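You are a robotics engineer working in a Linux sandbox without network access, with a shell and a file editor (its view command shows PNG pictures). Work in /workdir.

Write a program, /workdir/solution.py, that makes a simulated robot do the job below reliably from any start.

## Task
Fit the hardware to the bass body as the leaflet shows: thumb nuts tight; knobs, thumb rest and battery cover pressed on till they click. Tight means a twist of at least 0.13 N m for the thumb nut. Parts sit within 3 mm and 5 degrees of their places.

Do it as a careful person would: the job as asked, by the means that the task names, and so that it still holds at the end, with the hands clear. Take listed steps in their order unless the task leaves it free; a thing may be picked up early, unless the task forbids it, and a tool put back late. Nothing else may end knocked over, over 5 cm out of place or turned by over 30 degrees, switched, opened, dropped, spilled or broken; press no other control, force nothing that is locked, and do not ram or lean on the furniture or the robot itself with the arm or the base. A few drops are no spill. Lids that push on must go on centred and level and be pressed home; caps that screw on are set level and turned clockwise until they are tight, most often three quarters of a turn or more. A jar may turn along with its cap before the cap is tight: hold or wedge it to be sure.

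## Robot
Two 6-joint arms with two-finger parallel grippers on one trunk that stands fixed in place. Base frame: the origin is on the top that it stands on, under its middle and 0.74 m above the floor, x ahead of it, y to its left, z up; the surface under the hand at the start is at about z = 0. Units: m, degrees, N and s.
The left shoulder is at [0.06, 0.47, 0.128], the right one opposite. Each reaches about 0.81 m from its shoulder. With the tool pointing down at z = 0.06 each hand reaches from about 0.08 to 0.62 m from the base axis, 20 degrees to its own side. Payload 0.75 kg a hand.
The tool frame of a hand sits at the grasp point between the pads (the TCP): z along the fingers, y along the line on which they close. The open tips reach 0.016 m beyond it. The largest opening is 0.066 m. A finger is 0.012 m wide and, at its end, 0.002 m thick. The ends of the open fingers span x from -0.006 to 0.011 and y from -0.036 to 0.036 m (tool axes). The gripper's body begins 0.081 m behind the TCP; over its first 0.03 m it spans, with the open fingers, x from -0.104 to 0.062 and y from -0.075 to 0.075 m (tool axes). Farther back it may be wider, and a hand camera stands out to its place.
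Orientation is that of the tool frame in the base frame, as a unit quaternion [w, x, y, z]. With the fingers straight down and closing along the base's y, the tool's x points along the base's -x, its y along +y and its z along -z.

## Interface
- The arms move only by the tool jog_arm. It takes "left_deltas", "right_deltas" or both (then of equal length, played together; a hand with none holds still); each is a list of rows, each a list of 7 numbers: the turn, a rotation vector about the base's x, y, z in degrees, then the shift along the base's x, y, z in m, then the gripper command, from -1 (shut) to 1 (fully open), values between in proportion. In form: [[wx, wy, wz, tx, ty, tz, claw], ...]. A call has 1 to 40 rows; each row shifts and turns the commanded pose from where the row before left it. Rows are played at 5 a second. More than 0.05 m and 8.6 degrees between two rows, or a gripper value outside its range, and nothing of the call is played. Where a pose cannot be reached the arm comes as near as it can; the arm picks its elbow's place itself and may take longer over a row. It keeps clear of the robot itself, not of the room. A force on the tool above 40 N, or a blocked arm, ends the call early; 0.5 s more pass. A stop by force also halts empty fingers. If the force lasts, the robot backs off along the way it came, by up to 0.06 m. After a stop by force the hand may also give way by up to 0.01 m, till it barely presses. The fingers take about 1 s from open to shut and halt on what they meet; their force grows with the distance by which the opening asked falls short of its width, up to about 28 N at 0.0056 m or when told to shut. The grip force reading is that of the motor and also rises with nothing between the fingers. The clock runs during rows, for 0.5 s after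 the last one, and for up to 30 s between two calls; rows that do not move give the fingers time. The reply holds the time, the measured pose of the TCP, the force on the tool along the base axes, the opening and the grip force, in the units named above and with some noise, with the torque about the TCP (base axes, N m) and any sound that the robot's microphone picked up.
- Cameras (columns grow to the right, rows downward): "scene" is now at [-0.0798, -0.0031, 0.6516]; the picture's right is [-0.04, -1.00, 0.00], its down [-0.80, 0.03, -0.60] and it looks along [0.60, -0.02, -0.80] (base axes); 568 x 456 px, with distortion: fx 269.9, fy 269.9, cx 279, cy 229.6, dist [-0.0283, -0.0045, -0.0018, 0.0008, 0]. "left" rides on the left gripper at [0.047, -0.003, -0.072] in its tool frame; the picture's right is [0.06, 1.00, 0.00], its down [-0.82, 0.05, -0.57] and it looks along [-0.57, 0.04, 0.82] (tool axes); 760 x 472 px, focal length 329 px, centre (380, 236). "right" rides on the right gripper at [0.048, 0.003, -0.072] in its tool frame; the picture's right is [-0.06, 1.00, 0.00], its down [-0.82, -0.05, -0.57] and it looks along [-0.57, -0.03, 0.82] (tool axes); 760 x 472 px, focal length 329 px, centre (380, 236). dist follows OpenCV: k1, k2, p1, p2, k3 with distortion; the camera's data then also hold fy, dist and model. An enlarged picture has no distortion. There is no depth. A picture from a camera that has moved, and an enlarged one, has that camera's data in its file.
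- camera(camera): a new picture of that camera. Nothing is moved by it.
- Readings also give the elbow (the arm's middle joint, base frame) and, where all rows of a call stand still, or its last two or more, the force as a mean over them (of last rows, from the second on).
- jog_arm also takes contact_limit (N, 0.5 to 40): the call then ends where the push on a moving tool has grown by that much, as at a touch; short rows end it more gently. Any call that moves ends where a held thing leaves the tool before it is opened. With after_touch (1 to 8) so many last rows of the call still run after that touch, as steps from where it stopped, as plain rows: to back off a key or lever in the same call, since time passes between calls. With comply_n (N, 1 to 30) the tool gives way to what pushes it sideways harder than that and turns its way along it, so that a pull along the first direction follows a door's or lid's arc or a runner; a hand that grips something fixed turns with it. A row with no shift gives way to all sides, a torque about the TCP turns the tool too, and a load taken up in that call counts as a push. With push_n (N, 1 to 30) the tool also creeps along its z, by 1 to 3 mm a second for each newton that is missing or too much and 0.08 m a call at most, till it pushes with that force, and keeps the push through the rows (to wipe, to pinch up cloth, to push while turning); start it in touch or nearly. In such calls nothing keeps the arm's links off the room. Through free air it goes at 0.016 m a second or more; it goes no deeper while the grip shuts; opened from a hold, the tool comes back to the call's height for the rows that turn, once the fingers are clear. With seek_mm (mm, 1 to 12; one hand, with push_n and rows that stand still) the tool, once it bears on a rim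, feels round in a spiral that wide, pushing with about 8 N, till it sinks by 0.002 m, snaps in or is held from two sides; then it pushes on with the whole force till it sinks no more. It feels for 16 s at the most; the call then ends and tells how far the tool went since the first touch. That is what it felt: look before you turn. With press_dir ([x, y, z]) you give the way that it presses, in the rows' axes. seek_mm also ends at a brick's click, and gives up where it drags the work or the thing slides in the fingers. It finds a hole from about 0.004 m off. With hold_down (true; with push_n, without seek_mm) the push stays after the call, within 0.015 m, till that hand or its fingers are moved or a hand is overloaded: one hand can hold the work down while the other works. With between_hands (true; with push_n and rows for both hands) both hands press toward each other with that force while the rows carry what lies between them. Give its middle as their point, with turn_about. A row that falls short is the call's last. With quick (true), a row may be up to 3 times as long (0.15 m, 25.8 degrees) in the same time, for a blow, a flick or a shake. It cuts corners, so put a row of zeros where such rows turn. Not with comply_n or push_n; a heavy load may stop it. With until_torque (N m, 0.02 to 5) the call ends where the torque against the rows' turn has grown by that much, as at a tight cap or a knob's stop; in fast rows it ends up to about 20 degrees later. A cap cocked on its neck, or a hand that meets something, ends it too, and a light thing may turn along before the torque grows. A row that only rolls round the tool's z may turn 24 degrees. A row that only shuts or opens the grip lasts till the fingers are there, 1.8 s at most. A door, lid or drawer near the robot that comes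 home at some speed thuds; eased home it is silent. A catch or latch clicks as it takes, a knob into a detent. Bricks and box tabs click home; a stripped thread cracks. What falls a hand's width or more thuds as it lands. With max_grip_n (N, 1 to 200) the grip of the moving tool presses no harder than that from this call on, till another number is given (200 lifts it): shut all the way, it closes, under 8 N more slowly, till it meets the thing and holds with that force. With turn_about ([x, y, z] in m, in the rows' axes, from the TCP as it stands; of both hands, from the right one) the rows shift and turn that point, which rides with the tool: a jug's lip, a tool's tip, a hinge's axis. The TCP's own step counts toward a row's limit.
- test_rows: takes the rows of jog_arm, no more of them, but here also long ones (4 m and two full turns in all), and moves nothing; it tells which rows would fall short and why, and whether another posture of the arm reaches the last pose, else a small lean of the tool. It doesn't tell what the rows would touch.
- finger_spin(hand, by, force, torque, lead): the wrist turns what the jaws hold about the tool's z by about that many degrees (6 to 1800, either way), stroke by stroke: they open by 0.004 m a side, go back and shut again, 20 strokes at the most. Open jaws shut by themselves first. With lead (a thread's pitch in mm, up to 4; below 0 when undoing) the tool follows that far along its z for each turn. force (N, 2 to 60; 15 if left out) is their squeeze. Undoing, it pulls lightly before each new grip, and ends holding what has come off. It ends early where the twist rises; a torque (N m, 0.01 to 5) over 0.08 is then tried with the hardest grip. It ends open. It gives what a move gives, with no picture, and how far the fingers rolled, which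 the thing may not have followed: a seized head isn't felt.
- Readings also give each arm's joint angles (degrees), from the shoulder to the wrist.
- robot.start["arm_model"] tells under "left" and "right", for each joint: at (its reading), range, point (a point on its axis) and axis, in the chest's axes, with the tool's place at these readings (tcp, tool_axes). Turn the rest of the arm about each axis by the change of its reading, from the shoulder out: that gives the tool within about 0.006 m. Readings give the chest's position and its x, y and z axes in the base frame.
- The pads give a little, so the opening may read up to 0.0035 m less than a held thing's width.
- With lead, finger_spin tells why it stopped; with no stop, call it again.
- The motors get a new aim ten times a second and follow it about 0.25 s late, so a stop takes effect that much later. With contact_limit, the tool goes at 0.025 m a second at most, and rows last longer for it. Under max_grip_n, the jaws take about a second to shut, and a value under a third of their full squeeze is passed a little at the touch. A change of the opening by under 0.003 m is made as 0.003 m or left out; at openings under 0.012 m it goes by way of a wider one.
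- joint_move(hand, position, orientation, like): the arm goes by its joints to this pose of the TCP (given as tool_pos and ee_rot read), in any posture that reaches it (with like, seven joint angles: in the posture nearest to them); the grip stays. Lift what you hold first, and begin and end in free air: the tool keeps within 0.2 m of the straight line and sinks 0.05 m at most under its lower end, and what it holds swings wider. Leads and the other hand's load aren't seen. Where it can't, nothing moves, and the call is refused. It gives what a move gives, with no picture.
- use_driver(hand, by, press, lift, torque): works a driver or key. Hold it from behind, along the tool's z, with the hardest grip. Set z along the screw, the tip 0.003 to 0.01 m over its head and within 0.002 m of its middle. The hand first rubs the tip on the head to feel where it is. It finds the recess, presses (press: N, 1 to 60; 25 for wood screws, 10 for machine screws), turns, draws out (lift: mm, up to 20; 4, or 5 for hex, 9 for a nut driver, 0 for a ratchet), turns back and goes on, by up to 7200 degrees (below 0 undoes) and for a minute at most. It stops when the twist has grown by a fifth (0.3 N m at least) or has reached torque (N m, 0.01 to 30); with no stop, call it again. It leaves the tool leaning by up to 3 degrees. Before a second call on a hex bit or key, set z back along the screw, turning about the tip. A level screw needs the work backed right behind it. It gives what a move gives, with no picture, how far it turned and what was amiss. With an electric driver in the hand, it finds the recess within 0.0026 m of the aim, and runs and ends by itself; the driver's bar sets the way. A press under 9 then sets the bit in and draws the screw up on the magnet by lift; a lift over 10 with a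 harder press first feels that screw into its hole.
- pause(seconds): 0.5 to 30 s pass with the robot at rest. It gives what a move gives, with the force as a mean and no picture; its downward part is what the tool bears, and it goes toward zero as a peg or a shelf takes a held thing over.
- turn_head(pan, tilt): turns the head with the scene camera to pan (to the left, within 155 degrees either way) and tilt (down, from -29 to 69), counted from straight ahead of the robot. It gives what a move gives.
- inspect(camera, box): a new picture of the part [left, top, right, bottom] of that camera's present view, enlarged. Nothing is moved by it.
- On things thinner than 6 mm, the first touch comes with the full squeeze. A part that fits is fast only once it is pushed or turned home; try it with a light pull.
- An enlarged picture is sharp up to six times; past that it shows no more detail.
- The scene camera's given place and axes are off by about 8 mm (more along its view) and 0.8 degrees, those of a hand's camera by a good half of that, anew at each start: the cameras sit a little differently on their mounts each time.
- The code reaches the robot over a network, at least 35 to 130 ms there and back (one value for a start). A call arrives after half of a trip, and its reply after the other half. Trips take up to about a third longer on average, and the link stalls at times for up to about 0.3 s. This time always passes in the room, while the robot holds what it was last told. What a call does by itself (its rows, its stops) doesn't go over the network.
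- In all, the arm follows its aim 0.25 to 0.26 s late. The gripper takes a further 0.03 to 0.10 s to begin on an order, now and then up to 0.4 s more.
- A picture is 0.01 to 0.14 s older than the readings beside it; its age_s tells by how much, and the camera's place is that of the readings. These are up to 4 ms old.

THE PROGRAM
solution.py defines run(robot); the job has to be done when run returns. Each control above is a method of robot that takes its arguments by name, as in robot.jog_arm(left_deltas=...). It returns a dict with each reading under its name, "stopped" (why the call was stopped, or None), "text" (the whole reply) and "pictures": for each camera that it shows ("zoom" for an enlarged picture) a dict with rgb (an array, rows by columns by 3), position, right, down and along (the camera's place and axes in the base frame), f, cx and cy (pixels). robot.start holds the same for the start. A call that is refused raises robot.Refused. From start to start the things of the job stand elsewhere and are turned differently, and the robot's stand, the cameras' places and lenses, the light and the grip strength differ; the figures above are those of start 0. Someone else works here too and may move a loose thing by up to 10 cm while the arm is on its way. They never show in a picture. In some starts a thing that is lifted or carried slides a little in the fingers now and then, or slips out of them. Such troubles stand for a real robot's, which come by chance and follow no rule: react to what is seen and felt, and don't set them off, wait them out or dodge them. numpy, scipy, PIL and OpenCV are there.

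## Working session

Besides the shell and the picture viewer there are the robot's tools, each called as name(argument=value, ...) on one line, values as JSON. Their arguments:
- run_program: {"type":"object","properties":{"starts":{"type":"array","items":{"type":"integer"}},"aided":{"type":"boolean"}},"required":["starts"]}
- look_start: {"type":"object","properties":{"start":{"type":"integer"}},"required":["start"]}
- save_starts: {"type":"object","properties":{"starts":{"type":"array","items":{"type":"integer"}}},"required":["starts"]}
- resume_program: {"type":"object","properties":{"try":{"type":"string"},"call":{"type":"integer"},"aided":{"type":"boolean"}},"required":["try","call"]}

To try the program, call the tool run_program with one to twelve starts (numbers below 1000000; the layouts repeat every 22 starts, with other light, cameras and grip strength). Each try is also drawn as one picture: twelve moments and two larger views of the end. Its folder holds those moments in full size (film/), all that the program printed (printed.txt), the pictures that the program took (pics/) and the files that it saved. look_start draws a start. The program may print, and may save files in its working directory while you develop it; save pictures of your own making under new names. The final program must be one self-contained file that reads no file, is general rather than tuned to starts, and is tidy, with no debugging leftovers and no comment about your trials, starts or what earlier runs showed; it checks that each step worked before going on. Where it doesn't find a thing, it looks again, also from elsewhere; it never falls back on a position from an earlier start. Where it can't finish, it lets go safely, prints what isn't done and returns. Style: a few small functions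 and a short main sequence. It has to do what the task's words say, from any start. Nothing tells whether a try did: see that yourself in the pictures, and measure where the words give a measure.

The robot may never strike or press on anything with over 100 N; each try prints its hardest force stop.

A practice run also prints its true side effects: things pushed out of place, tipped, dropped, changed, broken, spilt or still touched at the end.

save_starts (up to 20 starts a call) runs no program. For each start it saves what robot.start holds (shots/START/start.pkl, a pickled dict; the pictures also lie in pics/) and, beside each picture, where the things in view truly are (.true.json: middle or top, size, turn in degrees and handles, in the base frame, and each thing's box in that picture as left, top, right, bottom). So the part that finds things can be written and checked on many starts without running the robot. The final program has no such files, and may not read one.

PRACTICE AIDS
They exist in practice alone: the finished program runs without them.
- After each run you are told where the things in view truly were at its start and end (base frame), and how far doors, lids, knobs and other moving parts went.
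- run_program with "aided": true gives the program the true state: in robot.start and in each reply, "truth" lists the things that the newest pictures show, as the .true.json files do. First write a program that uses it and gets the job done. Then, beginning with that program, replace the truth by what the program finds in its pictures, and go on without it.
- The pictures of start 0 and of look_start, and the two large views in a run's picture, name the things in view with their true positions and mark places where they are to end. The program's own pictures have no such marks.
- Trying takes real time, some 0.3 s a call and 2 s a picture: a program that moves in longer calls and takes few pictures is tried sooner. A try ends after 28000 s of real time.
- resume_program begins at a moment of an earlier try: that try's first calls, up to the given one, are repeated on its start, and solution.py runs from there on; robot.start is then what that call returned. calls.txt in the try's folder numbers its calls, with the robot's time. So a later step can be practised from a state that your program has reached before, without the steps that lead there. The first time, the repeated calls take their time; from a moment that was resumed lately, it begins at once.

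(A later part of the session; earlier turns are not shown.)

```bash
cd /workdir; cp solution.py /tmp/dev_wrapper_036.py; cp /tmp/solution_035.py solution.py; wc -l solution.py; cat src/k_fitting.py; cat /tmp/dev_wrapper_036.py | head -50
```

```text
2411 solution.py


# ---------------------------------------------------------------- fitting parts

NUDGES = [(0, 0), (0, 0), (0.6, 0), (-0.6, 0), (0, 0.6), (0, -0.6), (1.1, 0), (-1.1, 0)]
NUT_STROKE, NUT_OPENING = 160 * DEG, 29.0
SNUG_TORQUE, TIGHT_TORQUE = 0.1, 0.19
OVERRUN = -2.0  # a nut that has been turned so far past its seat is looked at again


def plate_under(bench, kind):
    return next((part for part in bench.parts if part.kind.name == kind.plate and part.place is not None), None)


def seat_of(bench, kind, place):
    """The part's place in the body's frame, allowing for the way in which its plate lies."""
    plate = plate_under(bench, kind)
    return place if plate is None else plate.place @ inverse(plate.kind.places[0]) @ place


def sight_seat(bench, arm, kind, place):
    """The pose of a place as this arm has it just here, and the picture that shows it."""
    body, picture = bench.locate_body(arm)
    plate = plate_under(bench, kind)
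    if plate is not None:
        view = arm.view(picture)
        bench.hide_parts(view, body, but=plate)
        fit = refine(view, plate.kind.showing(0), body @ plate.place, spread((0.05, 0.05, 0.2), (0.5, 0.5, 0.1)), 1)
        snap("plate", view, [(plate.kind.shape, fit.pose)])
        note("  plate", fit.support, fit.length, gap(inverse(body) @ fit.pose, plate.place), gap(plate.place, plate.kind.places[0]))
        if fit.support > 0.5:
            plate.place = moved(plate.place, gap(inverse(body) @ fit.pose, plate.place) * [0, 0, 1, 1, 1, 0])
    return body @ seat_of(bench, kind, place), picture


def standing_proud(kind, pose):
    """The height of the highest corner of a part's foot, its pose being given in the frame of its place."""
    return carry(pose, kind.points[kind.points[:, 2] < kind.shape.solids[0][:, 2].min() + 0.1] * [1, 1, 0])[:, 2].max()


def insert(bench, arm, place):
    """Lowers the held part into its place, trying a little to each side where it lands on the rim."""
    kind = arm.held.kind
    bench.travel(arm, raised(bench.body @ place, kind.travel + 22) @ inverse(arm.grip))
    seat, picture = sight_seat(bench, arm, kind, place)
    sight_held(arm, picture)
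    entered = raised(bench.body @ place, kind.entered - 1) @ inverse(arm.grip)
    if bench.relief(arm.held).above(carry(entered, finger_points(arm.opening))) < 0:
        raise Trouble(f"the {kind.name} lies too deep in the fingers")
    for nudge in NUDGES:
        arm.settle(raised(seat, kind.travel + 3) @ inverse(arm.grip), 1.2)
        seat, _ = sight_seat(bench, arm, kind, place)
        aim = moved(raised(seat, kind.travel + 2.5), np.r_[0, 0, 0, arm.tool[:2, :2] @ nudge, 0])
        miss = gap(aim @ inverse(arm.grip), arm.tool)
        if norm(miss[3:5]) > 0.4 or abs(miss[5]) > 2.5:
            arm.settle(aim @ inverse(arm.grip), 0.4, 8)
        note("  aimed", nudge, gap(aim @ inverse(arm.grip), arm.tool))
        arm.push(3, 5)
        height = gap(arm.tool @ arm.grip, seat)[5]
        note("  pushed", gap(arm.tool @ arm.grip, seat), arm.reply[arm.hand + "_contact_force"])
        if height < kind.travel - 2.5 and kind.fixing == "lay":
            arm.push(6, 2 + int(height / 2))
        seat, picture = sight_seat(bench, arm, kind, place)
        sight_held(arm, picture, gap(arm.tool @ arm.grip, seat)[5])
        height = standing_proud(kind, inverse(seat) @ arm.tool @ arm.grip)
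        note("  IN" if height < kind.entered else "  OUT", height, gap(arm.tool @ arm.grip, seat))
        if height < kind.entered:
            return seat
        arm.glide(raised(arm.tool, kind.travel + 6 - gap(arm.tool @ arm.grip, seat)[5]), 4)
        sight_held(arm)
    raise Trouble(f"the {kind.name} does not go in")


def fit_at_place(bench, part, place):
    """Looks at a place for a part; returns the best fit, and the poses of the place and the body as they are seen."""
    kind, arm = part.kind, bench.working
    body, picture = bench.sight_body(arm) if arm else (None, None)
    if body is None or norm(gap(body @ place, arm.tool)[3:]) > 110:
        arm = look_over(bench, carry(bench.body @ place, kind.middle), 150)
        body, picture = bench.locate_body(arm)
    seat = body @ seat_of(bench, kind, place)
    view = close_view(arm, kind, seat, picture)
    bench.hide_parts(view, body, but=part)
    fit = max((refine(view, kind.showing(height), raised(seat, height), spread((2, 2, 1), (0.6, 0.6, 2)), 1.5)
               for height in np.arange(0, kind.travel + 2, 2)), key=lambda fit: fit.quality)
    snap("fitted", view, [(kind.showing(0), fit.pose)])
    note("  fitted", kind.name, fit.support, fit.seen, gap(fit.pose, seat))
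    return fit, seat, body


def sight_fitted(bench, part, place):
    """Checks that a part lies at its place; returns how far it stands proud."""
    fit, seat, body = fit_at_place(bench, part, place)
    if fit.support < 0.5 or norm(gap(fit.pose, seat)[3:5]) > 2.5:
        bench.lose(part, seat[:3, 3])
        raise Trouble(f"the {part.kind.name} is not at its place")
    shift = gap(inverse(body) @ fit.pose, inverse(body) @ seat)
    part.place = moved(seat_of(bench, part.kind, place), shift * [0, 0, 1, 1, 1, 0])
    return shift[5]


def handiest(bench, tools, costs, load, without=None):
    """The arm, and the one of the tool poses, that is easiest to work with and clear of everything."""
    relief, rated = bench.relief(without), []
    for arm in bench.arms:
        own, joints = strain(arm, tools, 12)
        own += costs + relief.cramp(arm, tools)
        own += 0.7 * (arm is not bench.working) + np.abs(joints[:, 5] - arm.joints[5]) / 10
        own[relief.clearance(arm, joints, load) < 0.7] = np.inf
        rated.append((own.min(), arm, tools[own.argmin()]))
    cost, arm, tool = min(rated, key=lambda entry: entry[0])
    if not np.isfinite(cost):
        raise Trouble("no hand gets there")
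    return arm, tool


def press(bench, part, place, force):
    """Presses a part down with shut fingertips; returns how far it then stood proud."""
    kind = part.kind
    tools = np.array([tool_at(carry(bench.body @ part.place, kind.pad) + 3 * UP, yaw * DEG, lean * DEG)
                      for yaw in range(0, 360, 15) for lean in (0, 6, -6, 12, -12, 20, -20, 30, -30, 40, -40)])
    costs = lean_of(tools) / DEG / 10 + bench.relief().lack_of_grain(tools)
    arm, tool = handiest(bench, tools, costs, finger_points(6), part)
    in_place = inverse(bench.body @ seat_of(bench, kind, place)) @ raised(tool, -3)
    bench.travel(arm, raised(tool, max(kind.travel, 15) + 10))
    seat, _ = sight_seat(bench, arm, kind, place)
    arm.claw = 0
    arm.settle(raised(seat @ in_place, kind.travel + 3), 1.0)
    arm.push(4, 4 + int(kind.travel / 2))
    note("  touch", gap(arm.tool, seat @ in_place))
    arm.push(force, 8)
    note("  pressed", arm.clicked, gap(arm.tool, seat @ in_place), arm.reply[arm.hand + "_contact_force"])
    with suppress(Trouble):
        seat, _ = sight_seat(bench, arm, kind, place)
    height = gap(arm.tool, seat @ in_place)[5]
    note("  tips", gap(arm.tool, seat @ in_place))
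    arm.glide(within_reach(arm, raised(arm.tool, 12 + max(-carry(place, kind.pad)[2], 0))), 5)
    arm.claw = FULL_OPENING
    arm.glide(within_reach(arm, raised(arm.tool, 15)))
    return height


def free_roll(bench, arm, part):
    """The range through which the last joint can turn from where it is, with the hand clear of everything."""
    rolls = np.linspace(-NUT_STROKE, NUT_STROKE, 33)
    joints = np.c_[np.tile(arm.joints[:5], (len(rolls), 1)), rolls + arm.offsets[5]]
    blocked = rolls[bench.relief(part).clear_by(carry(forward(arm.shoulder, joints)[0], HAND_POINTS)) < 6]
    return (max(blocked[blocked < arm.read[5]] + 10 * DEG, default=-NUT_STROKE),
            min(blocked[blocked > arm.read[5]] - 10 * DEG, default=NUT_STROKE))


def nut_grip(seat, foot, axis):
    """Where a tool that points along an axis belongs, to turn a nut whose foot is so high above its seat."""
    tips = max(foot + 7.5, 9 + 10 * norm(axis[:2]))
    return carry(seat, (0, 0, tips + 4)) - (TIPS[2] - 4) * axis


def grips_nut(arm):
    return 17 < arm.opening < 22.5


def regrip(bench, arm, part, place, roll, axis):
    """Turns the open fingers back round the nut and shuts them again; returns False if the hand has strayed."""
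    body, _ = bench.sight_body(arm)
    seat = (bench.body if body is None else body) @ place
    goal = nut_grip(seat, part.foot, axis)

    def would_scrape():
        swept = bench.body @ place @ inverse(seat) @ arm.tool @ part.kind.turns
        return bench.relief(part).above(carry(swept, finger_points(NUT_OPENING))).min() < 0.5

    note("  after", goal - arm.tool[:3, 3])
    for _ in range(2):
        if would_scrape():
            arm.set_opening(NUT_OPENING)
            arm.glide(pose_of(arm.tool[:3, :3], goal + UP), 4)
            arm.relax()
            note("  lifted", goal - arm.tool[:3, 3])
    if would_scrape() or norm(goal[:2] - arm.tool[:2, 3]) > 3.5:
        return False
    arm.claw = NUT_OPENING
    arm.roll(roll, wait=3)
    for _ in range(4):
        miss = goal - arm.tool[:3, 3]
        note("  regrip", np.r_[0, 0, 0, miss])
        near = norm(miss[:2]) < 3.5 and -3.5 < miss[2] < 6
        arm.claw = 0 if near else NUT_OPENING
        arm.play([np.r_[0.5 * np.cross(arm.tool[:3, 2], axis), 0.6 * miss]] + [np.zeros(6)] * 4)
        if near:
            return grips_nut(arm)
    return False


def stroke(arm, part, last, **options):
    """Turns the gripped nut on till the last joint is at an angle; returns whether it has come to bear."""
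    roll = arm.read[5]
    free = part.foot > 0.6 + (last - roll) / (2 * np.pi) * NUT_PITCH
    snug = arm.roll(last, (23.5 if free else 8.1) * DEG, until_torque=SNUG_TORQUE, max_grip_n=18 if free else 200,
                    **options)
    part.foot -= (arm.read[5] - roll) / (2 * np.pi) * NUT_PITCH
    note("  stroke", part.foot, arm.opening, arm.reply[arm.hand + "_ft_torque"], arm.read[5] / DEG, snug, arm.tool)
    return snug


def run_down(bench, arm, part, place):
    """Turns the gripped nut down its stud stroke by stroke; returns whether it has come to bear."""
    (first, last), axis = free_roll(bench, arm, part), arm.tool[:3, 2]
    note("  roll", first / DEG, last / DEG, lean_of(arm.tool) / DEG)
    arm.relax()
    for _ in range(12):
        if stroke(arm, part, last):
            return True
        if part.foot < OVERRUN or not regrip(bench, arm, part, place, first, axis):
            break
    return False


def grip_nut(bench, part, place):
    """Comes down on a nut that stands on its stud and grips it, with room left to turn it."""
    sides = [carry(upright(yaw=yaw * DEG), (1, 0, 0)) for yaw in range(0, 360, 30)]
    leans = [np.zeros(3)] + [lean * DEG * side for lean in (2.5, 5, 8, 11) for side in sides]
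    tools = np.array([pose_of(turn(lean)) @ upright(yaw=yaw * DEG) @ FINGERS_DOWN
                      for lean in leans for yaw in range(0, 360, 10)])
    tools[:, :3, 3] = [nut_grip(bench.body @ place, part.foot, axis) for axis in tools[:, :3, 2]]
    ahead = tools[:, None] @ np.array([upright(yaw=roll) for roll in (0.4, 0.8, 1.2)])
    relief = bench.relief(part)
    costs = 3.0 * (relief.clear_by(carry(ahead, HAND_POINTS)).min(1) < 6) + relief.lack_of_grain(tools)
    arm, tool = handiest(bench, tools, costs + lean_of(tools) / (3 * DEG), finger_points(NUT_OPENING), part)
    tool = tool @ upright(yaw=min(90 * DEG - arm.solve(tool)[5], 0))
    bench.travel(arm, raised(tool, 25))
    tool[:3, 3] = nut_grip(sight_seat(bench, arm, part.kind, place)[0], part.foot, tool[:3, 2])
    arm.claw = NUT_OPENING + 3
    arm.settle(raised(tool, 9), 0.8)
    close_on(arm, tool)
    note("  grip", arm.opening, gap(tool, arm.tool))
    if not grips_nut(arm):
        raise Trouble("the fingers missed the thumb nut")
    return arm


def wind_up(arm):
    """Turns the gripped nut by small steps; returns the largest twist that it has borne at rest."""
    arm.relax()
    twists = [0]
    while len(twists) < 26 and max(twists) < TIGHT_TORQUE + 0.03 and grips_nut(arm):
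        arm.play([np.r_[arm.aimed[:, 2] * (2.5 if twists[-1] < 0.13 else 1.5) * DEG, 0, 0, 0]] + [np.zeros(6)] * 3)
        twists.append(-arm.tool[:3, 2] @ arm.reply[arm.hand + "_ft_torque"])
    note("  tighten", max(twists) > TIGHT_TORQUE, len(twists), np.round(twists, 2).tolist(), arm.opening)
    return max(twists)


def screw_tight(bench, part, place):
    """Screws a nut that stands on its stud down till it takes the full twist."""
    snug, borne = part.foot < 0.5, 0
    for _ in range(16):
        foot = sight_fitted(bench, part, place)
        if borne > TIGHT_TORQUE and foot < 3:
            print(f"The thumb nut is tight at {borne:.2f} N m.")
            return
        if part.foot < OVERRUN and not snug and not -2 < foot < 4:
            part.pose, part.place, part.fallen = raised(part.pose, NUT_DROP), None, True
            raise Trouble("the thumb nut does not follow its thread")
        part.foot = np.clip(part.foot, foot - 2.5, foot + 2.5)
        arm = grip_nut(bench, part, place)
        borne = wind_up(arm) if snug else 0
        snug = borne > TIGHT_TORQUE or run_down(bench, arm, part, place)
        let_go(arm, NUT_OPENING + 3)
    raise Trouble("the thumb nut does not get tight")


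def lay_home(bench, part, place):
    """Presses a part that lies at its place lightly down, unless it is seen to be home."""
    if sight_fitted(bench, part, place) < 1.5 and part.kind.sink < 5:
        return
    for force, limit in ((6, 2), (12, 4)):
        height = press(bench, part, place, force)
        sight_fitted(bench, part, place)
        if height < limit:
            return
    raise Trouble(f"the {part.kind.name} does not go home")


def click_home(bench, part, place):
    """Presses a part that lies at its place till it has clicked; one that may be upside down has to be heard."""
    kind, forces = part.kind, [20, 30, 30]
    height = sight_fitted(bench, part, place)
    while forces and not bench.heard_click():
        height = press(bench, part, place, forces.pop(0))
        sight_fitted(bench, part, place)
    if bench.heard_click():
        print(f"The {kind.name} has clicked.")
    elif kind.two_faced:
        part.pose, part.place = overturned(kind, part.pose), None
        raise Trouble(f"the {kind.name} does not click this way up")
    elif height > 1.2:
        raise Trouble(f"the {kind.name} does not go home")
    else:
        print(f"The {kind.name} is pressed right down, but no click was heard.")


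def put_in(bench, part, leg, place):
    """Brings the held part to its place and lets go of it there."""
    arm, kind = leg.arm, part.kind
    bench.forget_clicks()
    insert(bench, arm, min(place @ kind.turns, key=lambda turned: norm(gap(bench.body @ turned, leg.goal)[:3])))
    part.place, part.pose, arm.held = place, bench.body @ place, None
    if kind.fixing == "screw":
        part.foot = NUT_DROP
        stroke(arm, part, free_roll(bench, arm, part)[1], push_n=3, press_dir=[0, 0, -1])
    let_go(arm, leg.grasp.width + 8)
import sys,os; sys.path.insert(0,'/workdir/dev')
import harness as H
def part(rb):
    S=H.S; b=S.Bench(rb); view=S.survey(b); S.calibrate(b); S.list_parts(b,view)
    for k in S.KINDS[2:6]:
        for p in k.places:
            if not S.fill(b,k,p): print('FAILED',k.name); return
    S.clear_away(b)
def run(robot):
    H.S.TIME_ALLOWED=1700
    H.main(robot,part)
```

```bash
cd /workdir; ls runs/036_start92; cat dev/harness.py; wc -l runs/036_start92/log.txt; tail -120 runs/036_start92/log.txt | cut -c1-260
```

```text
calls.txt
ck_0.pkl
ck_1.pkl
ck_2.pkl
ck_3.pkl
ck_4.pkl
ck_5.pkl
ck_6.pkl
ck_7.pkl
ck_base.pkl
film
film.png
log.pkl
log.txt
pics
printed.txt
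snap_0047_part.jpg
snap_0054_held.jpg
snap_0065_held.jpg
snap_0068_fitted.jpg
snap_0071_part.jpg
snap_0078_held.jpg
snap_0088_held.jpg
snap_0091_fitted.jpg
snap_0094_part.jpg
snap_0101_held.jpg
snap_0107_held.jpg
snap_0110_fitted.jpg
snap_0113_part.jpg
snap_0121_held.jpg
snap_0131_held.jpg
snap_0134_fitted.jpg
snap_0136_part.jpg
snap_0144_held.jpg
snap_0158_held.jpg
snap_0163_fitted.jpg
snap_0202_fitted.jpg
snap_0221_fitted.jpg
snap_0223_part.jpg
snap_0230_held.jpg
snap_0241_held.jpg
snap_0246_fitted.jpg
snap_0285_fitted.jpg
snap_0305_fitted.jpg
snap_0307_part.jpg
snap_0316_held.jpg
snap_0321_held.jpg
snap_0326_fitted.jpg
snap_0372_fitted.jpg
snap_0389_fitted.jpg
snap_0391_part.jpg
snap_0398_held.jpg
snap_0406_part.jpg
snap_0421_examine.jpg
snap_0430_strays.jpg
snap_0432_examine.jpg
snap_0436_examine.jpg
snap_0438_examine.jpg
snap_0440_examine.jpg
snap_0442_close.jpg
snap_0445_part.jpg
snap_0454_held.jpg
snap_0461_examine.jpg
snap_0463_close.jpg
snap_0465_part.jpg
snap_0479_examine.jpg
snap_0481_close.jpg
snap_0483_part.jpg
snap_0492_held.jpg
snap_0501_examine.jpg
snap_0503_close.jpg
snap_0505_part.jpg
snap_0512_held.jpg
snap_0523_held.jpg
snap_0528_fitted.jpg
snap_0572_fitted.jpg
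snap_0591_fitted.jpg
snap_0613_nobody.jpg
snap_0631_nobody.jpg
snap_0649_nobody.jpg
snap_0667_nobody.jpg
snap_0686_nobody.jpg
snap_0704_nobody.jpg
snap_0722_nobody.jpg
snap_0741_nobody.jpg
snap_0760_nobody.jpg
snap_0779_nobody.jpg
snap_0798_nobody.jpg
snap_0816_nobody.jpg
snap_0834_nobody.jpg
snap_0852_nobody.jpg
snap_0870_nobody.jpg
snap_0888_nobody.jpg
snap_0906_nobody.jpg
snap_0924_nobody.jpg
solution.py
view_0047_part.pkl
view_0054_held.pkl
view_0065_held.pkl
view_0068_fitted.pkl
view_0071_part.pkl
view_0078_held.pkl
view_0088_held.pkl
view_0091_fitted.pkl
view_0094_part.pkl
view_0101_held.pkl
view_0107_held.pkl
view_0110_fitted.pkl
view_0113_part.pkl
view_0121_held.pkl
view_0131_held.pkl
view_0134_fitted.pkl
view_0136_part.pkl
view_0144_held.pkl
view_0158_held.pkl
view_0163_fitted.pkl
view_0202_fitted.pkl
view_0221_fitted.pkl
view_0223_part.pkl
view_0230_held.pkl
view_0241_held.pkl
view_0246_fitted.pkl
view_0285_fitted.pkl
view_0305_fitted.pkl
view_0307_part.pkl
view_0316_held.pkl
view_0321_held.pkl
view_0326_fitted.pkl
view_0372_fitted.pkl
view_0389_fitted.pkl
view_0391_part.pkl
view_0398_held.pkl
view_0406_part.pkl
view_0421_examine.pkl
view_0430_strays.pkl
view_0432_examine.pkl
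view_0436_examine.pkl
view_0438_examine.pkl
view_0440_examine.pkl
view_0442_close.pkl
view_0445_part.pkl
view_0454_held.pkl
view_0461_examine.pkl
view_0463_close.pkl
view_0465_part.pkl
view_0479_examine.pkl
view_0481_close.pkl
view_0483_part.pkl
view_0492_held.pkl
view_0501_examine.pkl
view_0503_close.pkl
view_0505_part.pkl
view_0512_held.pkl
view_0523_held.pkl
view_0528_fitted.pkl
view_0572_fitted.pkl
view_0591_fitted.pkl
view_0613_nobody.pkl
view_0631_nobody.pkl
view_0649_nobody.pkl
view_0667_nobody.pkl
view_0686_nobody.pkl
view_0704_nobody.pkl
view_0722_nobody.pkl
view_0741_nobody.pkl
view_0760_nobody.pkl
view_0779_nobody.pkl
view_0798_nobody.pkl
view_0816_nobody.pkl
view_0834_nobody.pkl
view_0852_nobody.pkl
view_0870_nobody.pkl
view_0888_nobody.pkl
view_0906_nobody.pkl
view_0924_nobody.pkl
import sys; sys.path.insert(0,'/workdir/dev')
from dv import *
import dv,traceback,copy
class Proxy:
    def __init__(s,robot): s.r=robot; s.start=robot.start; s.Refused=robot.Refused; s.n=0; s.t=0; s.log=[]; s.truth=robot.start.get('truth'); s.keep=True
    def __getattr__(s,n):
        if n.startswith('__'): raise AttributeError(n)
        f=getattr(s.r,n)
        def g(**k):
            s.n+=1
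            if s.t>4300: raise RuntimeError('CAP')
            r=f(**k); s.t=r.get('time',s.t); s.last=r
            if r.get('truth'): s.truth=r['truth']
            q=dict(r); q['pictures']={c:{a:b for a,b in p.items() if a!='rgb'} for c,p in r.get('pictures',{}).items()}; s.log.append((n,k,q))
            extra={a:b for a,b in r.items() if a not in ('text','pictures','truth','time','stopped','chest position','chest axes','head pan, tilt') and not a.startswith(('left_','right_')) and 'joints allow' not in a and not a.startswith(('stopped in','hardest press'))}
            if n not in('inspect','camera') and (r.get('stopped') or extra): note('   >',n,(r.get('stopped') or '').split(';')[0],str(extra or '').replace('approached as far as the arm can','')[:170])
            return r
        return g
    def __getstate__(s): return dict(start=s.start,n=s.n,t=s.t)
    def __setstate__(s,d): s.__dict__.update(d)
RB=None; LOG=None
def fmt(w):
    if isinstance(w,(float,np.floating)): return '%.2f'%w
    if isinstance(w,np.ndarray) and w.shape==(6,): return sh(w)
    if isinstance(w,np.ndarray) and w.shape==(4,4): return '(%.1f %.1f %.1f %.1f°)'%(*w[:3,3],yaw_of(w)/DEG)
    return str(w)
def note(*w): LOG.write(f'{RB.n} {RB.t:.0f}s '+' '.join(fmt(x) for x in w)+'\n'); LOG.flush()
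def keep(name,view,*extra):
    pic={a:b for a,b in view.picture.items() if a!='rgb'}
    pickle.dump((cv2.imencode('.png',view.rgb)[1],pic,view.pose,cv2.imencode('.png',view.hidden)[1],extra),open(f'view_{RB.n:04d}_{name}.pkl','wb'))
def snap(name,view,items,**k):
    keep(name,view,[n for n,s in SHAPES.items() if s is items[0][0]],[i[1] for i in items])
    try: cv2.imwrite(f'snap_{RB.n:04d}_{name}.jpg',label(overlay(view,items,**k),f'{RB.n} {name}')[:,:,::-1],[1,93])
    except Exception as e: note('snapfail',e)
def checkpoint(bench,name):
    if not os.path.exists('ck_base.pkl'): pickle.dump((bench.grain,RB.start,bench.bare),open('ck_base.pkl','wb'))
    g,r,bare=bench.grain,bench.robot,bench.bare; bench.grain=bench.robot=bench.bare=None
    for a in bench.arms: a.robot=None; a.reply={k:v for k,v in a.reply.items() if k!='pictures'}
    pickle.dump((bench,RB.n),open(f'ck_{name}.pkl','wb')); note('CK',name)
    bench.grain,bench.robot,bench.bare=g,r,bare
    for a in bench.arms: a.robot=r
def restore(path):
    b,RB.n=pickle.load(open(path,'rb')); b.grain,RB.start,b.bare=pickle.load(open(os.path.dirname(path)+'/ck_base.pkl','rb')); b.robot=RB
    K={k.name:k for k in KINDS}
    for a in b.arms: a.robot=RB; a.mishaps=[]
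    for p in b.parts: p.kind=K[p.kind.name]
    return b
def truth(kind,pose,r=25):
    for t in RB.truth or []:
        if NAMES.get(t['name'],t['name'])==kind.name and norm(np.array(t['centre'][:2])*1000-pose[:2,3])<r: note('  TRUTH',np.array(t['centre'])*1000,t['yaw'],t['tilt'],np.array(t['foot_top_z'])*1000)
def resume(path,first=None,last=19):
    b=restore(path); steps=[(k,p) for k in KINDS for p in k.places]
    for i in range(int(path.split('_')[-1][:-4]) if first is None else first,last):
        if not fill(b,*steps[i]): print('FAILED at',i); break
    b.park(); return b
def spy():
    f=S.sight_fitted
    def g(bench,part,place):
        try: return f(bench,part,place)
        finally: truth(part.kind,bench.body@place,8)
    S.sight_fitted=g
def main(robot,fn):
    global RB,LOG
    RB=Proxy(robot); LOG=open('log.txt','w'); S.note=note; S.snap=snap; S.checkpoint=checkpoint; S.print=lambda *a: None if a[0].startswith('Trying') else print(*a); spy(); t=time.time()
    try: fn(RB)
    except Exception: note(traceback.format_exc()); print(traceback.format_exc()[-700:])
    finally: pickle.dump(RB.log,open('log.pkl','wb')); print('calls',RB.n,'robot s',RB.t,'real',round(time.time()-t),'cpu',round(time.process_time()),'MB',__import__('resource').getrusage(0).ru_maxrss//1024)

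def dropper(seed,p=0.6,kinds=None,lean=35):
    """practice only: lets go of a carried part on its way, to exercise the recovery"""
    rng=np.random.default_rng(seed); take=S.take; done={}
    def g(bench,part,leg):
        take(bench,part,leg); k=part.kind; key=(k.name,sum(q.place is not None for q in bench.parts))
        if key in done or (kinds and k.name not in kinds): return
        done[key]=1
        if rng.random()>p: return
        a=leg.arm; goal=raised(leg.goal,k.travel+22)@inverse(a.grip); t=moved(a.tool,gap(goal,a.tool)*rng.uniform(.15,.85))
        big=k.size.max()>60; t=t@twist(np.r_[rng.uniform(-1,1,2)*(5 if big else lean)*DEG,0,0,0,0]); rel=bench.relief(part); t[2,3]=30
        load=np.vstack([finger_points(66),carry(a.grip,k.bulk)])
        for _ in range(40):
            if rel.clearance(a,a.solve(t),load)>16: break
            t=raised(t,4)
        if a.room_to_move(a.solve(t))<0 or t[2,3]>150: return
        bench.travel(a,t); a.set_opening(66); note('TROUBLE',k.name,'DROP'); a.opening=0; h=a.call
        raise Trouble('test')
    S.take=g; holds=S.holds; S.holds=lambda arm: holds(arm) and arm.claw==0

def trials(rb,seed,names,drops=2):
    """practice only: drops parts and has them recovered, without fitting them"""
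    rng=np.random.default_rng(seed); K={k.name:k for k in KINDS}; b=S.Bench(rb); view=S.survey(b); S.calibrate(b); S.list_parts(b,view); st={}
    class Done(Exception): pass
    real=S.put_in
    def put_in(bench,part,leg,place):
        a,k=leg.arm,part.kind; t=[t for t in RB.truth if NAMES.get(t['name'],t['name'])==k.name]
        a.look(); t=min((t for t in RB.truth if NAMES.get(t['name'],t['name'])==k.name),key=lambda t:norm(np.array(t['centre'])*1000-a.tool[:3,3]),default=None)
        if st['n']: note('TROUBLE',k.name,'BACK tilt',t and t['tilt'])
        if k.name=='thumb rest' and t and t['tilt']>170: return real(bench,part,leg,place)
        if st['n']>=(6 if k.name=='thumb rest' else drops): S.set_down(bench,a,part.pose,leg.grasp.opening); raise Done
        st['n']+=1; goal=raised(leg.goal,k.travel+22)@inverse(a.grip); rel=bench.relief(part); load=np.vstack([finger_points(66),carry(a.grip,k.bulk)])
        for _ in range(30):
            t=moved(a.tool,gap(goal,a.tool)*rng.uniform(.05,.8)); t=t@twist(np.r_[(np.array([rng.choice([-1,1])*rng.uniform(40,58),rng.uniform(-8,8)]) if k.long else rng.uniform(-1,1,2)*45)*DEG,0,0,0,0]); t[2,3]=30
            for _ in range(40):
                if rel.clearance(a,a.solve(t),load)>16: break
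                t=raised(t,4)
            t=raised(t,rng.uniform(0,25))
            if a.room_to_move(a.solve(t))>0 and t[2,3]<150: break
        bench.travel(a,t); a.set_opening(66); note('TROUBLE',k.name,'DROP'); a.opening=0; a.call('pause',seconds=1); a.look()
        note('  TRUTHS',[(np.round(np.array(t['centre'])*1000).tolist(),t['tilt']) for t in RB.truth if NAMES.get(t['name'],t['name'])==k.name and norm(np.array(t['centre'][:2])*1000-a.tool[:2,3])<120])
        raise Trouble('')
    S.put_in=put_in; holds=S.holds; S.holds=lambda arm: holds(arm) and arm.claw==0
    try:
        for i,name in enumerate(names):
            st['n']=0; k=K[name]; S.checkpoint=lambda bench,_: checkpoint(bench,i); b.deadline=RB.t+(900 if name=='thumb rest' else 520); b.last_seen=None
            try: S.fill(b,k,k.places[0]); note('TROUBLE',name,'GAVE UP')
            except Done: pass
            except S.OutOfTime: note('TROUBLE',name,'TIMEOUT'); b.deadline=1e9; S.clear_away(b)
            if RB.t>1900: break
    finally: b.deadline=1e9; S.clear_away(b)
686 runs/036_start92/log.txt
781 1503s    > jog_arm  {'stops so far': 1}
782 1505s    > jog_arm  {'stops so far': 1}
783 1514s    > jog_arm  {'stops so far': 1}
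784 1516s    > jog_arm  {'stops so far': 1}
785 1517s    > joint_move  {'stops so far': 1}
786 1518s    > joint_move  {'stops so far': 1}
787 1519s    > joint_move  {'stops so far': 1}
793 1519s   again [ 0.  0. -5.] [-51.67   9.19   0.  ]
794 1525s    > jog_arm  {'stops so far': 1}
795 1525s   body 0 [ 0.  0. -0.] [-0. -0. -0.]
796 1526s    > pause  {'stops so far': 1}
797 1526s   body 0 [ 0.  0. -4.] [23.42 28.6  -0.  ]
798 1528s    > pause  {'stops so far': 1}
798 1528s TROUBLE thumb nut the body is not where it was
799 1530s    > pause  {'stops so far': 1}
800 1530s    > jog_arm  {'stops so far': 1}
801 1533s    > jog_arm  {'stops so far': 1}
802 1538s    > jog_arm  {'stops so far': 1}
803 1538s    > joint_move  {'stops so far': 1}
804 1539s    > joint_move  {'stops so far': 1}
805 1540s    > joint_move  {'stops so far': 1}
811 1540s   again [0. 0. 0.] [0. 0. 0.]
812 1546s    > jog_arm  {'stops so far': 1}
813 1546s   body 0 [0. 0. 0.] [0. 0. 0.]
814 1548s    > pause  {'stops so far': 1}
815 1548s   body 0 [0. 0. 0.] [11.94  7.29  0.  ]
816 1550s    > pause  {'stops so far': 1}
816 1550s TROUBLE thumb nut the body is not where it was
817 1551s    > pause  {'stops so far': 1}
818 1552s    > jog_arm  {'stops so far': 1}
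819 1554s    > jog_arm  {'stops so far': 1}
820 1559s    > jog_arm  {'stops so far': 1}
821 1560s    > joint_move  {'stops so far': 1}
822 1561s    > joint_move  {'stops so far': 1}
823 1561s    > joint_move  {'stops so far': 1}
829 1561s   again [0. 0. 0.] [0. 0. 0.]
830 1568s    > jog_arm  {'stops so far': 1}
831 1568s   body 0 [ 0.  0. -0.] [-0. -0.  0.]
832 1569s    > pause  {'stops so far': 1}
833 1569s   body 0 [ 0. -0. -4.] [30.46  6.53  0.  ]
834 1571s    > pause  {'stops so far': 1}
834 1571s TROUBLE thumb nut the body is not where it was
835 1572s    > pause  {'stops so far': 1}
836 1573s    > jog_arm  {'stops so far': 1}
837 1575s    > jog_arm  {'stops so far': 1}
838 1580s    > jog_arm  {'stops so far': 1}
839 1581s    > joint_move  {'stops so far': 1}
840 1582s    > joint_move  {'stops so far': 1}
841 1583s    > joint_move  {'stops so far': 1}
847 1583s   again [0. 0. 5.] [51.54 -9.55  0.  ]
848 1590s    > jog_arm  {'stops so far': 1}
849 1590s   body 0 [ 0.  0. -0.] [0. 0. 0.]
850 1592s    > pause  {'stops so far': 1}
851 1592s   body 0 [-0. -0. -5.] [-27.7   12.98   0.  ]
852 1593s    > pause  {'stops so far': 1}
852 1593s TROUBLE thumb nut the body is not where it was
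853 1595s    > pause  {'stops so far': 1}
854 1596s    > jog_arm  {'stops so far': 1}
855 1598s    > jog_arm  {'stops so far': 1}
856 1604s    > jog_arm  {'stops so far': 1}
857 1605s    > joint_move  {'stops so far': 1}
858 1606s    > joint_move  {'stops so far': 1}
859 1606s    > joint_move  {'stops so far': 1}
865 1606s   again [0. 0. 6.] [-24.43 -18.42   0.  ]
866 1613s    > jog_arm  {'stops so far': 1}
867 1613s   body 0 [ 0. -0. -0.] [ 0. -0. -0.]
868 1614s    > pause  {'stops so far': 1}
869 1614s   body 0 [ 0.  0. -2.] [ 19.13 -12.63  -0.  ]
870 1616s    > pause  {'stops so far': 1}
870 1616s TROUBLE thumb nut the body is not where it was
871 1617s    > pause  {'stops so far': 1}
872 1618s    > jog_arm  {'stops so far': 1}
873 1620s    > jog_arm  {'stops so far': 1}
874 1626s    > jog_arm  {'stops so far': 1}
875 1626s    > joint_move  {'stops so far': 1}
876 1627s    > joint_move  {'stops so far': 1}
877 1628s    > joint_move  {'stops so far': 1}
883 1628s   again [0. 0. 0.] [0. 0. 0.]
884 1636s    > jog_arm  {'stops so far': 1}
885 1636s   body 0 [ 0.  0. -0.] [-0. -0. -0.]
886 1637s    > pause  {'stops so far': 1}
887 1637s   body 0 [ 0. -0. -3.] [21.89 -0.39 -0.  ]
888 1639s    > pause  {'stops so far': 1}
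888 1639s TROUBLE thumb nut the body is not where it was
889 1640s    > pause  {'stops so far': 1}
890 1641s    > jog_arm  {'stops so far': 1}
891 1643s    > jog_arm  {'stops so far': 1}
892 1649s    > jog_arm  {'stops so far': 1}
893 1650s    > joint_move  {'stops so far': 1}
894 1651s    > joint_move  {'stops so far': 1}
895 1652s    > joint_move  {'stops so far': 1}
901 1652s   again [ 0.  0. -6.] [24.69 19.23  0.  ]
902 1658s    > jog_arm  {'stops so far': 1}
903 1658s   body 0 [ 0.  0. -0.] [-0. -0. -0.]
904 1660s    > pause  {'stops so far': 1}
905 1660s   body 0 [ 0. -0. -5.] [39.55  6.31 -0.  ]
906 1662s    > pause  {'stops so far': 1}
906 1662s TROUBLE thumb nut the body is not where it was
907 1663s    > pause  {'stops so far': 1}
908 1664s    > jog_arm  {'stops so far': 1}
909 1666s    > jog_arm  {'stops so far': 1}
910 1671s    > jog_arm  {'stops so far': 1}
911 1672s    > joint_move  {'stops so far': 1}
912 1673s    > joint_move  {'stops so far': 1}
913 1674s    > joint_move  {'stops so far': 1}
919 1674s   again [0. 0. 0.] [0. 0. 0.]
920 1680s    > jog_arm  {'stops so far': 1}
921 1680s   body 0 [ 0.  0. -0.] [-0. -0. -0.]
922 1682s    > pause  {'stops so far': 1}
923 1682s   body 0 [ 0. -0.  8.] [-3.27 -6.95 -0.  ]
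924 1683s    > pause  {'stops so far': 1}
924 1683s TROUBLE thumb nut the body is not where it was
925 1685s    > pause  {'stops so far': 1}
926 1686s    > jog_arm  {'stops so far': 1}
927 1688s    > jog_arm  {'stops so far': 1}
928 1693s    > jog_arm  {'stops so far': 1}
929 1694s    > joint_move  {'stops so far': 1}
930 1694s    > joint_move  {'stops so far': 1}
931 1695s    > joint_move  {'stops so far': 1}
937 1695s   again [ 0.  0. -5.] [-51.67   9.19   0.  ]
```

```bash
cd /workdir; grep -v "stops so far': 1}$" runs/036_start92/log.txt | awk '$1>=500 && $1<=640' | cut -c1-200
```

```text
503 1070s   examine thumb nut 0.85 0.78 1.00 (269.7 187.2 1.7 -48.5°) 1.10 1.55
503 1070s LEG thumb nut left 20.20 0.00 fit (270.1 187.5 0.1 -48.5°) (443.0 44.1 45.0 -125.1°) 0.57
505 1076s   sight thumb nut 0.82 0.36 1.00 [ 0.02 -0.11 -0.44] [-0.46  0.82  2.77]
506 1079s   settle 0 [0.19 0.16 0.51] [-0.32  0.81 -1.14]
507 1081s   down [-0.1  -0.14  0.01] [-0.2  -0.1   0.75]
508 1082s   grip 19.00 20.20 26.00 [-0.04 -0.27 -0.19] [ 0.46 -0.15  1.52]
511 1089s   body 240 [-0.09 -0.02  0.1 ] [-0.88 -0.6  -0.39]
512 1089s   held 0.91 0.91 0.79 [-0.18  0.29 -0.02] [-0.58  0.21  2.06] [-0.23  0.18  0.03] [-0.68  0.23  2.17]
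515 1098s   settle 2 [-0.2  -0.08 -0.26] [0.75 0.27 0.92]
516 1098s   body 219 [-0.02  0.09  0.57] [-1.52  0.86 -0.03]
520 1108s   settle 3 [0.16 0.15 0.29] [-0.15  0.29 -2.32]
520 1108s   aimed (0, 0) [0.16 0.15 0.29] [-0.15  0.29 -2.32]
521 1110s   pushed [-0.19 -0.19 -0.19] [0.73 0.4  8.02] [-3.9, 4.7, 4.1]
522 1110s   body 193 [-0.1   0.02  0.  ] [ 0.06 -0.07 -0.18]
523 1110s   held 0.92 0.93 0.79 [0.29 0.58 0.04] [-0.14 -0.    1.06] [0.32 0.62 0.09] [-0.14 -0.01  1.07]
523 1110s   IN 6.99 [ 0.54 -0.21 -0.24] [0.6  0.33 6.92]
524 1113s   stroke 5.98 19.30 [0.15, 0.06, 0.03] 159.76 False (441.9 45.7 70.4 -21.9°)
527 1116s   body 257 [-0.    0.13 -0.05] [0.2  0.07 0.24]
528 1116s   fitted thumb nut 0.85 1.00 [ 0.03 -0.4  -0.02] [ 0.15 -0.13  6.36]
530 1120s   body 242 [-0.05  0.06  0.03] [-0.12 -0.22 -0.26]
533 1128s   settle 2 [ 0.06 -0.05  0.22] [-0.48 -0.39  0.97]
534 1130s   down [-0.04 -0.11 -0.12] [-0.    0.04  0.08]
535 1131s   grip 19.60 [-0.05 -0.11 -0.12] [-0.01 -0.04  0.49]
535 1131s   roll -160.00 160.00 0.12
537 1134s   stroke 5.81 19.90 [0.07, 0.16, 0.03] 159.19 False (440.1 46.3 72.9 -21.6°)
538 1134s   body 141 [0.03 0.15 0.31] [ 0.1  -0.93  0.16]
538 1134s   after [ 0.04 -0.11  0.61]
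539 1138s   regrip [0. 0. 0.] [-0.42  0.05 -1.77]
541 1143s   stroke 4.92 20.20 [0.17, 0.17, 0.01] 159.39 False (440.8 46.2 75.3 -21.7°)
542 1143s   body 159 [0.02 0.2  0.08] [ 0.18 -0.14  0.32]
542 1143s   after [-0.52  0.15 -2.64]
543 1148s   regrip [0. 0. 0.] [ 0.15 -0.6  -0.26]
545 1154s   stroke 4.04 20.20 [0.11, 0.22, 0.06] 159.49 False (439.7 46.5 72.4 -21.9°)
546 1154s   body 147 [ 0.07  0.16 -0.44] [-0.59  1.26  0.2 ]
546 1154s   after [ 0.28 -0.26 -0.6 ]
547 1158s   regrip [0. 0. 0.] [-0.51 -0.19 -2.09]
549 1164s   stroke 3.15 19.30 [0.04, 0.16, 0.02] 159.07 False (441.1 47.0 72.8 -21.3°)
550 1164s   body 145 [0.18 0.07 0.62] [ 0.34 -0.92  0.15]
550 1164s   after [-1.31  0.28 -1.53]
551 1169s   regrip [0. 0. 0.] [-0.89  1.03 -2.64]
553 1175s   stroke 2.27 19.30 [0.0, -0.12, -0.01] 159.76 False (441.8 47.3 71.4 -21.9°)
554 1175s   body 135 [ 0.04  0.14 -0.18] [-0.47  1.11  0.25]
554 1175s   after [-2.3   0.54 -1.28]
555 1179s   regrip [0. 0. 0.] [-0.7   1.54 -1.19]
557 1185s   stroke 1.38 19.60 [0.02, 0.17, -0.01] 159.20 False (440.1 47.9 69.5 -21.5°)
558 1185s   body 134 [0.02 0.15 0.44] [-0.29 -1.04  0.26]
558 1185s   after [-1.2   0.27 -0.18]
559 1190s   regrip [0. 0. 0.] [-0.46  0.49  1.22]
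561 1200s   stroke 0.50 19.90 [-0.02, -0.08, 0.04] 159.41 False (439.0 49.4 66.8 -21.7°)
562 1200s   body 131 [ 0.06  0.15 -0.01] [-0.51  1.5   0.29]
562 1200s   after [-0.64  0.25  2.6 ]
565 1203s   lifted [-0.5   0.69  2.44]
568 1206s   lifted [ 0.05 -0.07  2.77]
571 1209s   body 258 [ 0.04  0.11 -0.15] [-0.16  0.21 -0.09]
572 1209s   fitted thumb nut 0.83 1.00 [-0.48  0.06 -0.02] [ 0.14 -0.28  1.19]
574 1214s   body 263 [0.05 0.13 0.04] [-0.08  0.19  0.05]
579 1227s   settle 4 [ 0.23 -0.01 -0.16] [-0.64 -0.16 -1.52]
580 1229s   down [-0.16  0.06  0.14] [-0.29  0.4   1.08]
581 1230s   grip 19.90 [-0.24  0.06  0.28] [0.1  0.29 5.07]
581 1230s   roll -160.00 160.00 0.25
583 1234s   stroke 0.32 19.90 [-0.23, -0.22, 0.03] 159.27 False (438.0 49.9 64.1 -21.6°)
584 1234s   body 130 [0.03 0.08 0.15] [ 0.33 -0.51  0.2 ]
584 1234s   after [ 0.34 -0.24  5.4 ]
587 1238s   lifted [ 1.39  3.61 -7.51]
590 1241s   body 264 [ 0.05  0.14 -0.05] [-0.39  0.69  0.11]
591 1241s   fitted thumb nut 0.86 1.00 [-0.06 -0.53  0.03] [ 0.28 -0.25  1.01]
593 1245s   body 253 [-0.02  0.07  0.02] [-0.05 -0.41  0.05]
596 1254s   settle 2 [ 0.34 -0.19  0.23] [ 0.01 -0.27  0.19]
597 1256s   down [-0.19  0.29  0.1 ] [-0.56  0.18 -1.02]
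598 1256s   grip 19.60 [-0.28  0.2  -0.21] [-0.44 -0.31  0.18]
598 1256s   roll -160.00 160.00 0.34
600 1260s   stroke 0.14 19.00 [-0.05, -0.05, 0.14] 159.42 False (438.4 50.0 69.1 -21.8°)
601 1260s   body 132 [0.04 0.08 0.01] [0.58 0.1  0.46]
601 1260s   after [ 0.14 -0.09  0.72]
602 1265s TROUBLE thumb nut stopped in row 16 (left hand): the arm was blocked (hand on something outside); the commanded pose is now the measured one
610 1281s   body 0 [ 0.  0. -0.] [ 0. -0. -0.]
612 1282s   body 0 [ 0. -0.  3.] [ 8.41  1.12 -0.  ]
613 1284s TROUBLE thumb nut the body is not where it was
626 1296s   again [0. 0. 8.] [ -78.79 -101.22    0.  ]
628 1302s   body 0 [ 0. -0. -0.] [0. 0. 0.]
630 1303s   body 0 [0. 0. 1.] [ 22.76 -36.4    0.  ]
631 1305s TROUBLE thumb nut the body is not where it was
```

```bash
cd /workdir; ls src; wc -l src/*; grep -n "def locate_body" -A60 src/*bench*.py | cut -c1-170; grep -n "def sight_body" -A40 src/*bench*.py | cut -c1-170
```

```text
a_geometry.py
b_shapes.py
c_edges.py
d_kit.py
e_body.py
f_parts.py
g_arm.py
h_plan.py
i_bench.py
j_handle.py
k_fitting.py
l_search.py
m_main.py
    87 src/a_geometry.py
    63 src/b_shapes.py
   227 src/c_edges.py
   127 src/d_kit.py
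   167 src/e_body.py
   185 src/f_parts.py
   214 src/g_arm.py
   402 src/h_plan.py
   257 src/i_bench.py
   125 src/j_handle.py
   310 src/k_fitting.py
   152 src/l_search.py
   133 src/m_main.py
  2449 total
118:    def locate_body(self, arm):
119-        body, picture = self.sight_body(arm)
120-        if body is None:
121-            self.body_in_doubt = True
122-            raise Trouble("the body is not where it was")
123-        return body, picture
124-
125-    def heard_click(self):
126-        return any(arm.clicked for arm in self.arms)
127-
128-    def forget_clicks(self):
129-        for arm in self.arms:
130-            arm.clicked = False
131-
132-    def lose(self, part, point):
133-        self.parts.remove(part)
134-        self.last_seen, self.last_up = point, part.pose[:3, 2]
135-
136-
137-def parking_pose(arm):
138-    return upright(300, arm.shoulder[1], 280) @ FINGERS_DOWN
139-
140-
141-def survey(bench):
142-    """Finds the body, the leaflet and the table's edges; returns the view of the whole table."""
143-    for arm in bench.arms:
144-        arm.jump(parking_pose(arm))
145-    for pan, tilt in HEAD_AIMS:
146-        bench.robot.turn_head(pan=pan, tilt=tilt)
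147-        bench.scene_pose = None
148-        view = bench.scene(WHOLE_TABLE, 3)
149-        bench.scene_pose, bench.body = levelled(view.pose, find_body(view).pose)
150-        close = bench.scene_of(carry(bench.body, np.insert(BODY_RIM * 0.9, 2, 0, axis=1)), 5)
151-        body = refine(close, BODY, bench.body, spread(1, 10), 1.5)
152-        if body.support > 0.6:
153-            break
154-    else:
155-        raise Trouble("the body was not found")
156-    bench.grain = Grain(close, body.pose)
157-    bench.scene_pose, bench.body = levelled(close.pose, body.pose)
158-    view.pose = bench.scene_pose
159-    bench.leaflet = find_leaflet(view).pose
160-    view.hide([LEAFLET], bench.leaflet, 3)
161-    bench.table = find_table(view)
162-    return view
163-
164-
165-def list_parts(bench, view):
166-    """Lists the parts that the scene camera's view shows on the table."""
167-    view.pose = bench.scene_pose
168-    bench.hide_fixtures(view)
169-    maps = colour_maps(view)
170-    for kind in sorted(KINDS, key=lambda kind: SEARCH_ORDER.index(kind.name)):
171-        for _, pose in find_kind(view, kind, len(kind.places), maps):
172-            bench.parts.append(Part(kind, upright(*pose[:2, 3], 0, yaw_of(pose))))
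173-            taken = silhouette(view, carry(pose, kind.points), 2)
174-            view.hidden[taken] = 1
175-            for colour in maps.values():
176-                colour[taken] = 0
177-            note("found", kind.name, _, pose[:2, 3])
178-    view.hidden[:] = 0
96:    def sight_body(self, arm):
97-        """The body's pose as this arm has it just here, or None if too little of it is seen; and the picture."""
98-        for second_look in (False, True):
99-            view, body = arm.look(), self.body
100-            self.hide_parts(view, body)
101-            view.hide(STUDS, body, 2)
102-            if second_look:
103-                body = self.grain.search(view, body)
104-                view = arm.view(view.picture)
105-                self.hide_parts(view, body)
106-                view.hide(STUDS, body, 2)
107-            assumed = view.pose
108-            patches = self.grain.place_camera(view, body, spread((0.25, 0.25, 1.5), 3))
109-            body = assumed @ inverse(view.pose) @ body
110-            note("  body", patches, gap(body, self.body))
111-            if patches >= 15 and (second_look or abs(body[2, 3] - BODY_TOP) < 4):
112-                self.move_body(body)
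113-                return body, view.picture
114-            arm.call("pause", seconds=0.5)
115-        snap("nobody", view, [(BODY, self.body)])
116-        return None, view.picture
117-
118-    def locate_body(self, arm):
119-        body, picture = self.sight_body(arm)
120-        if body is None:
121-            self.body_in_doubt = True
122-            raise Trouble("the body is not where it was")
123-        return body, picture
124-
125-    def heard_click(self):
126-        return any(arm.clicked for arm in self.arms)
127-
128-    def forget_clicks(self):
129-        for arm in self.arms:
130-            arm.clicked = False
131-
132-    def lose(self, part, point):
133-        self.parts.remove(part)
134-        self.last_seen, self.last_up = point, part.pose[:3, 2]
135-
136-
```

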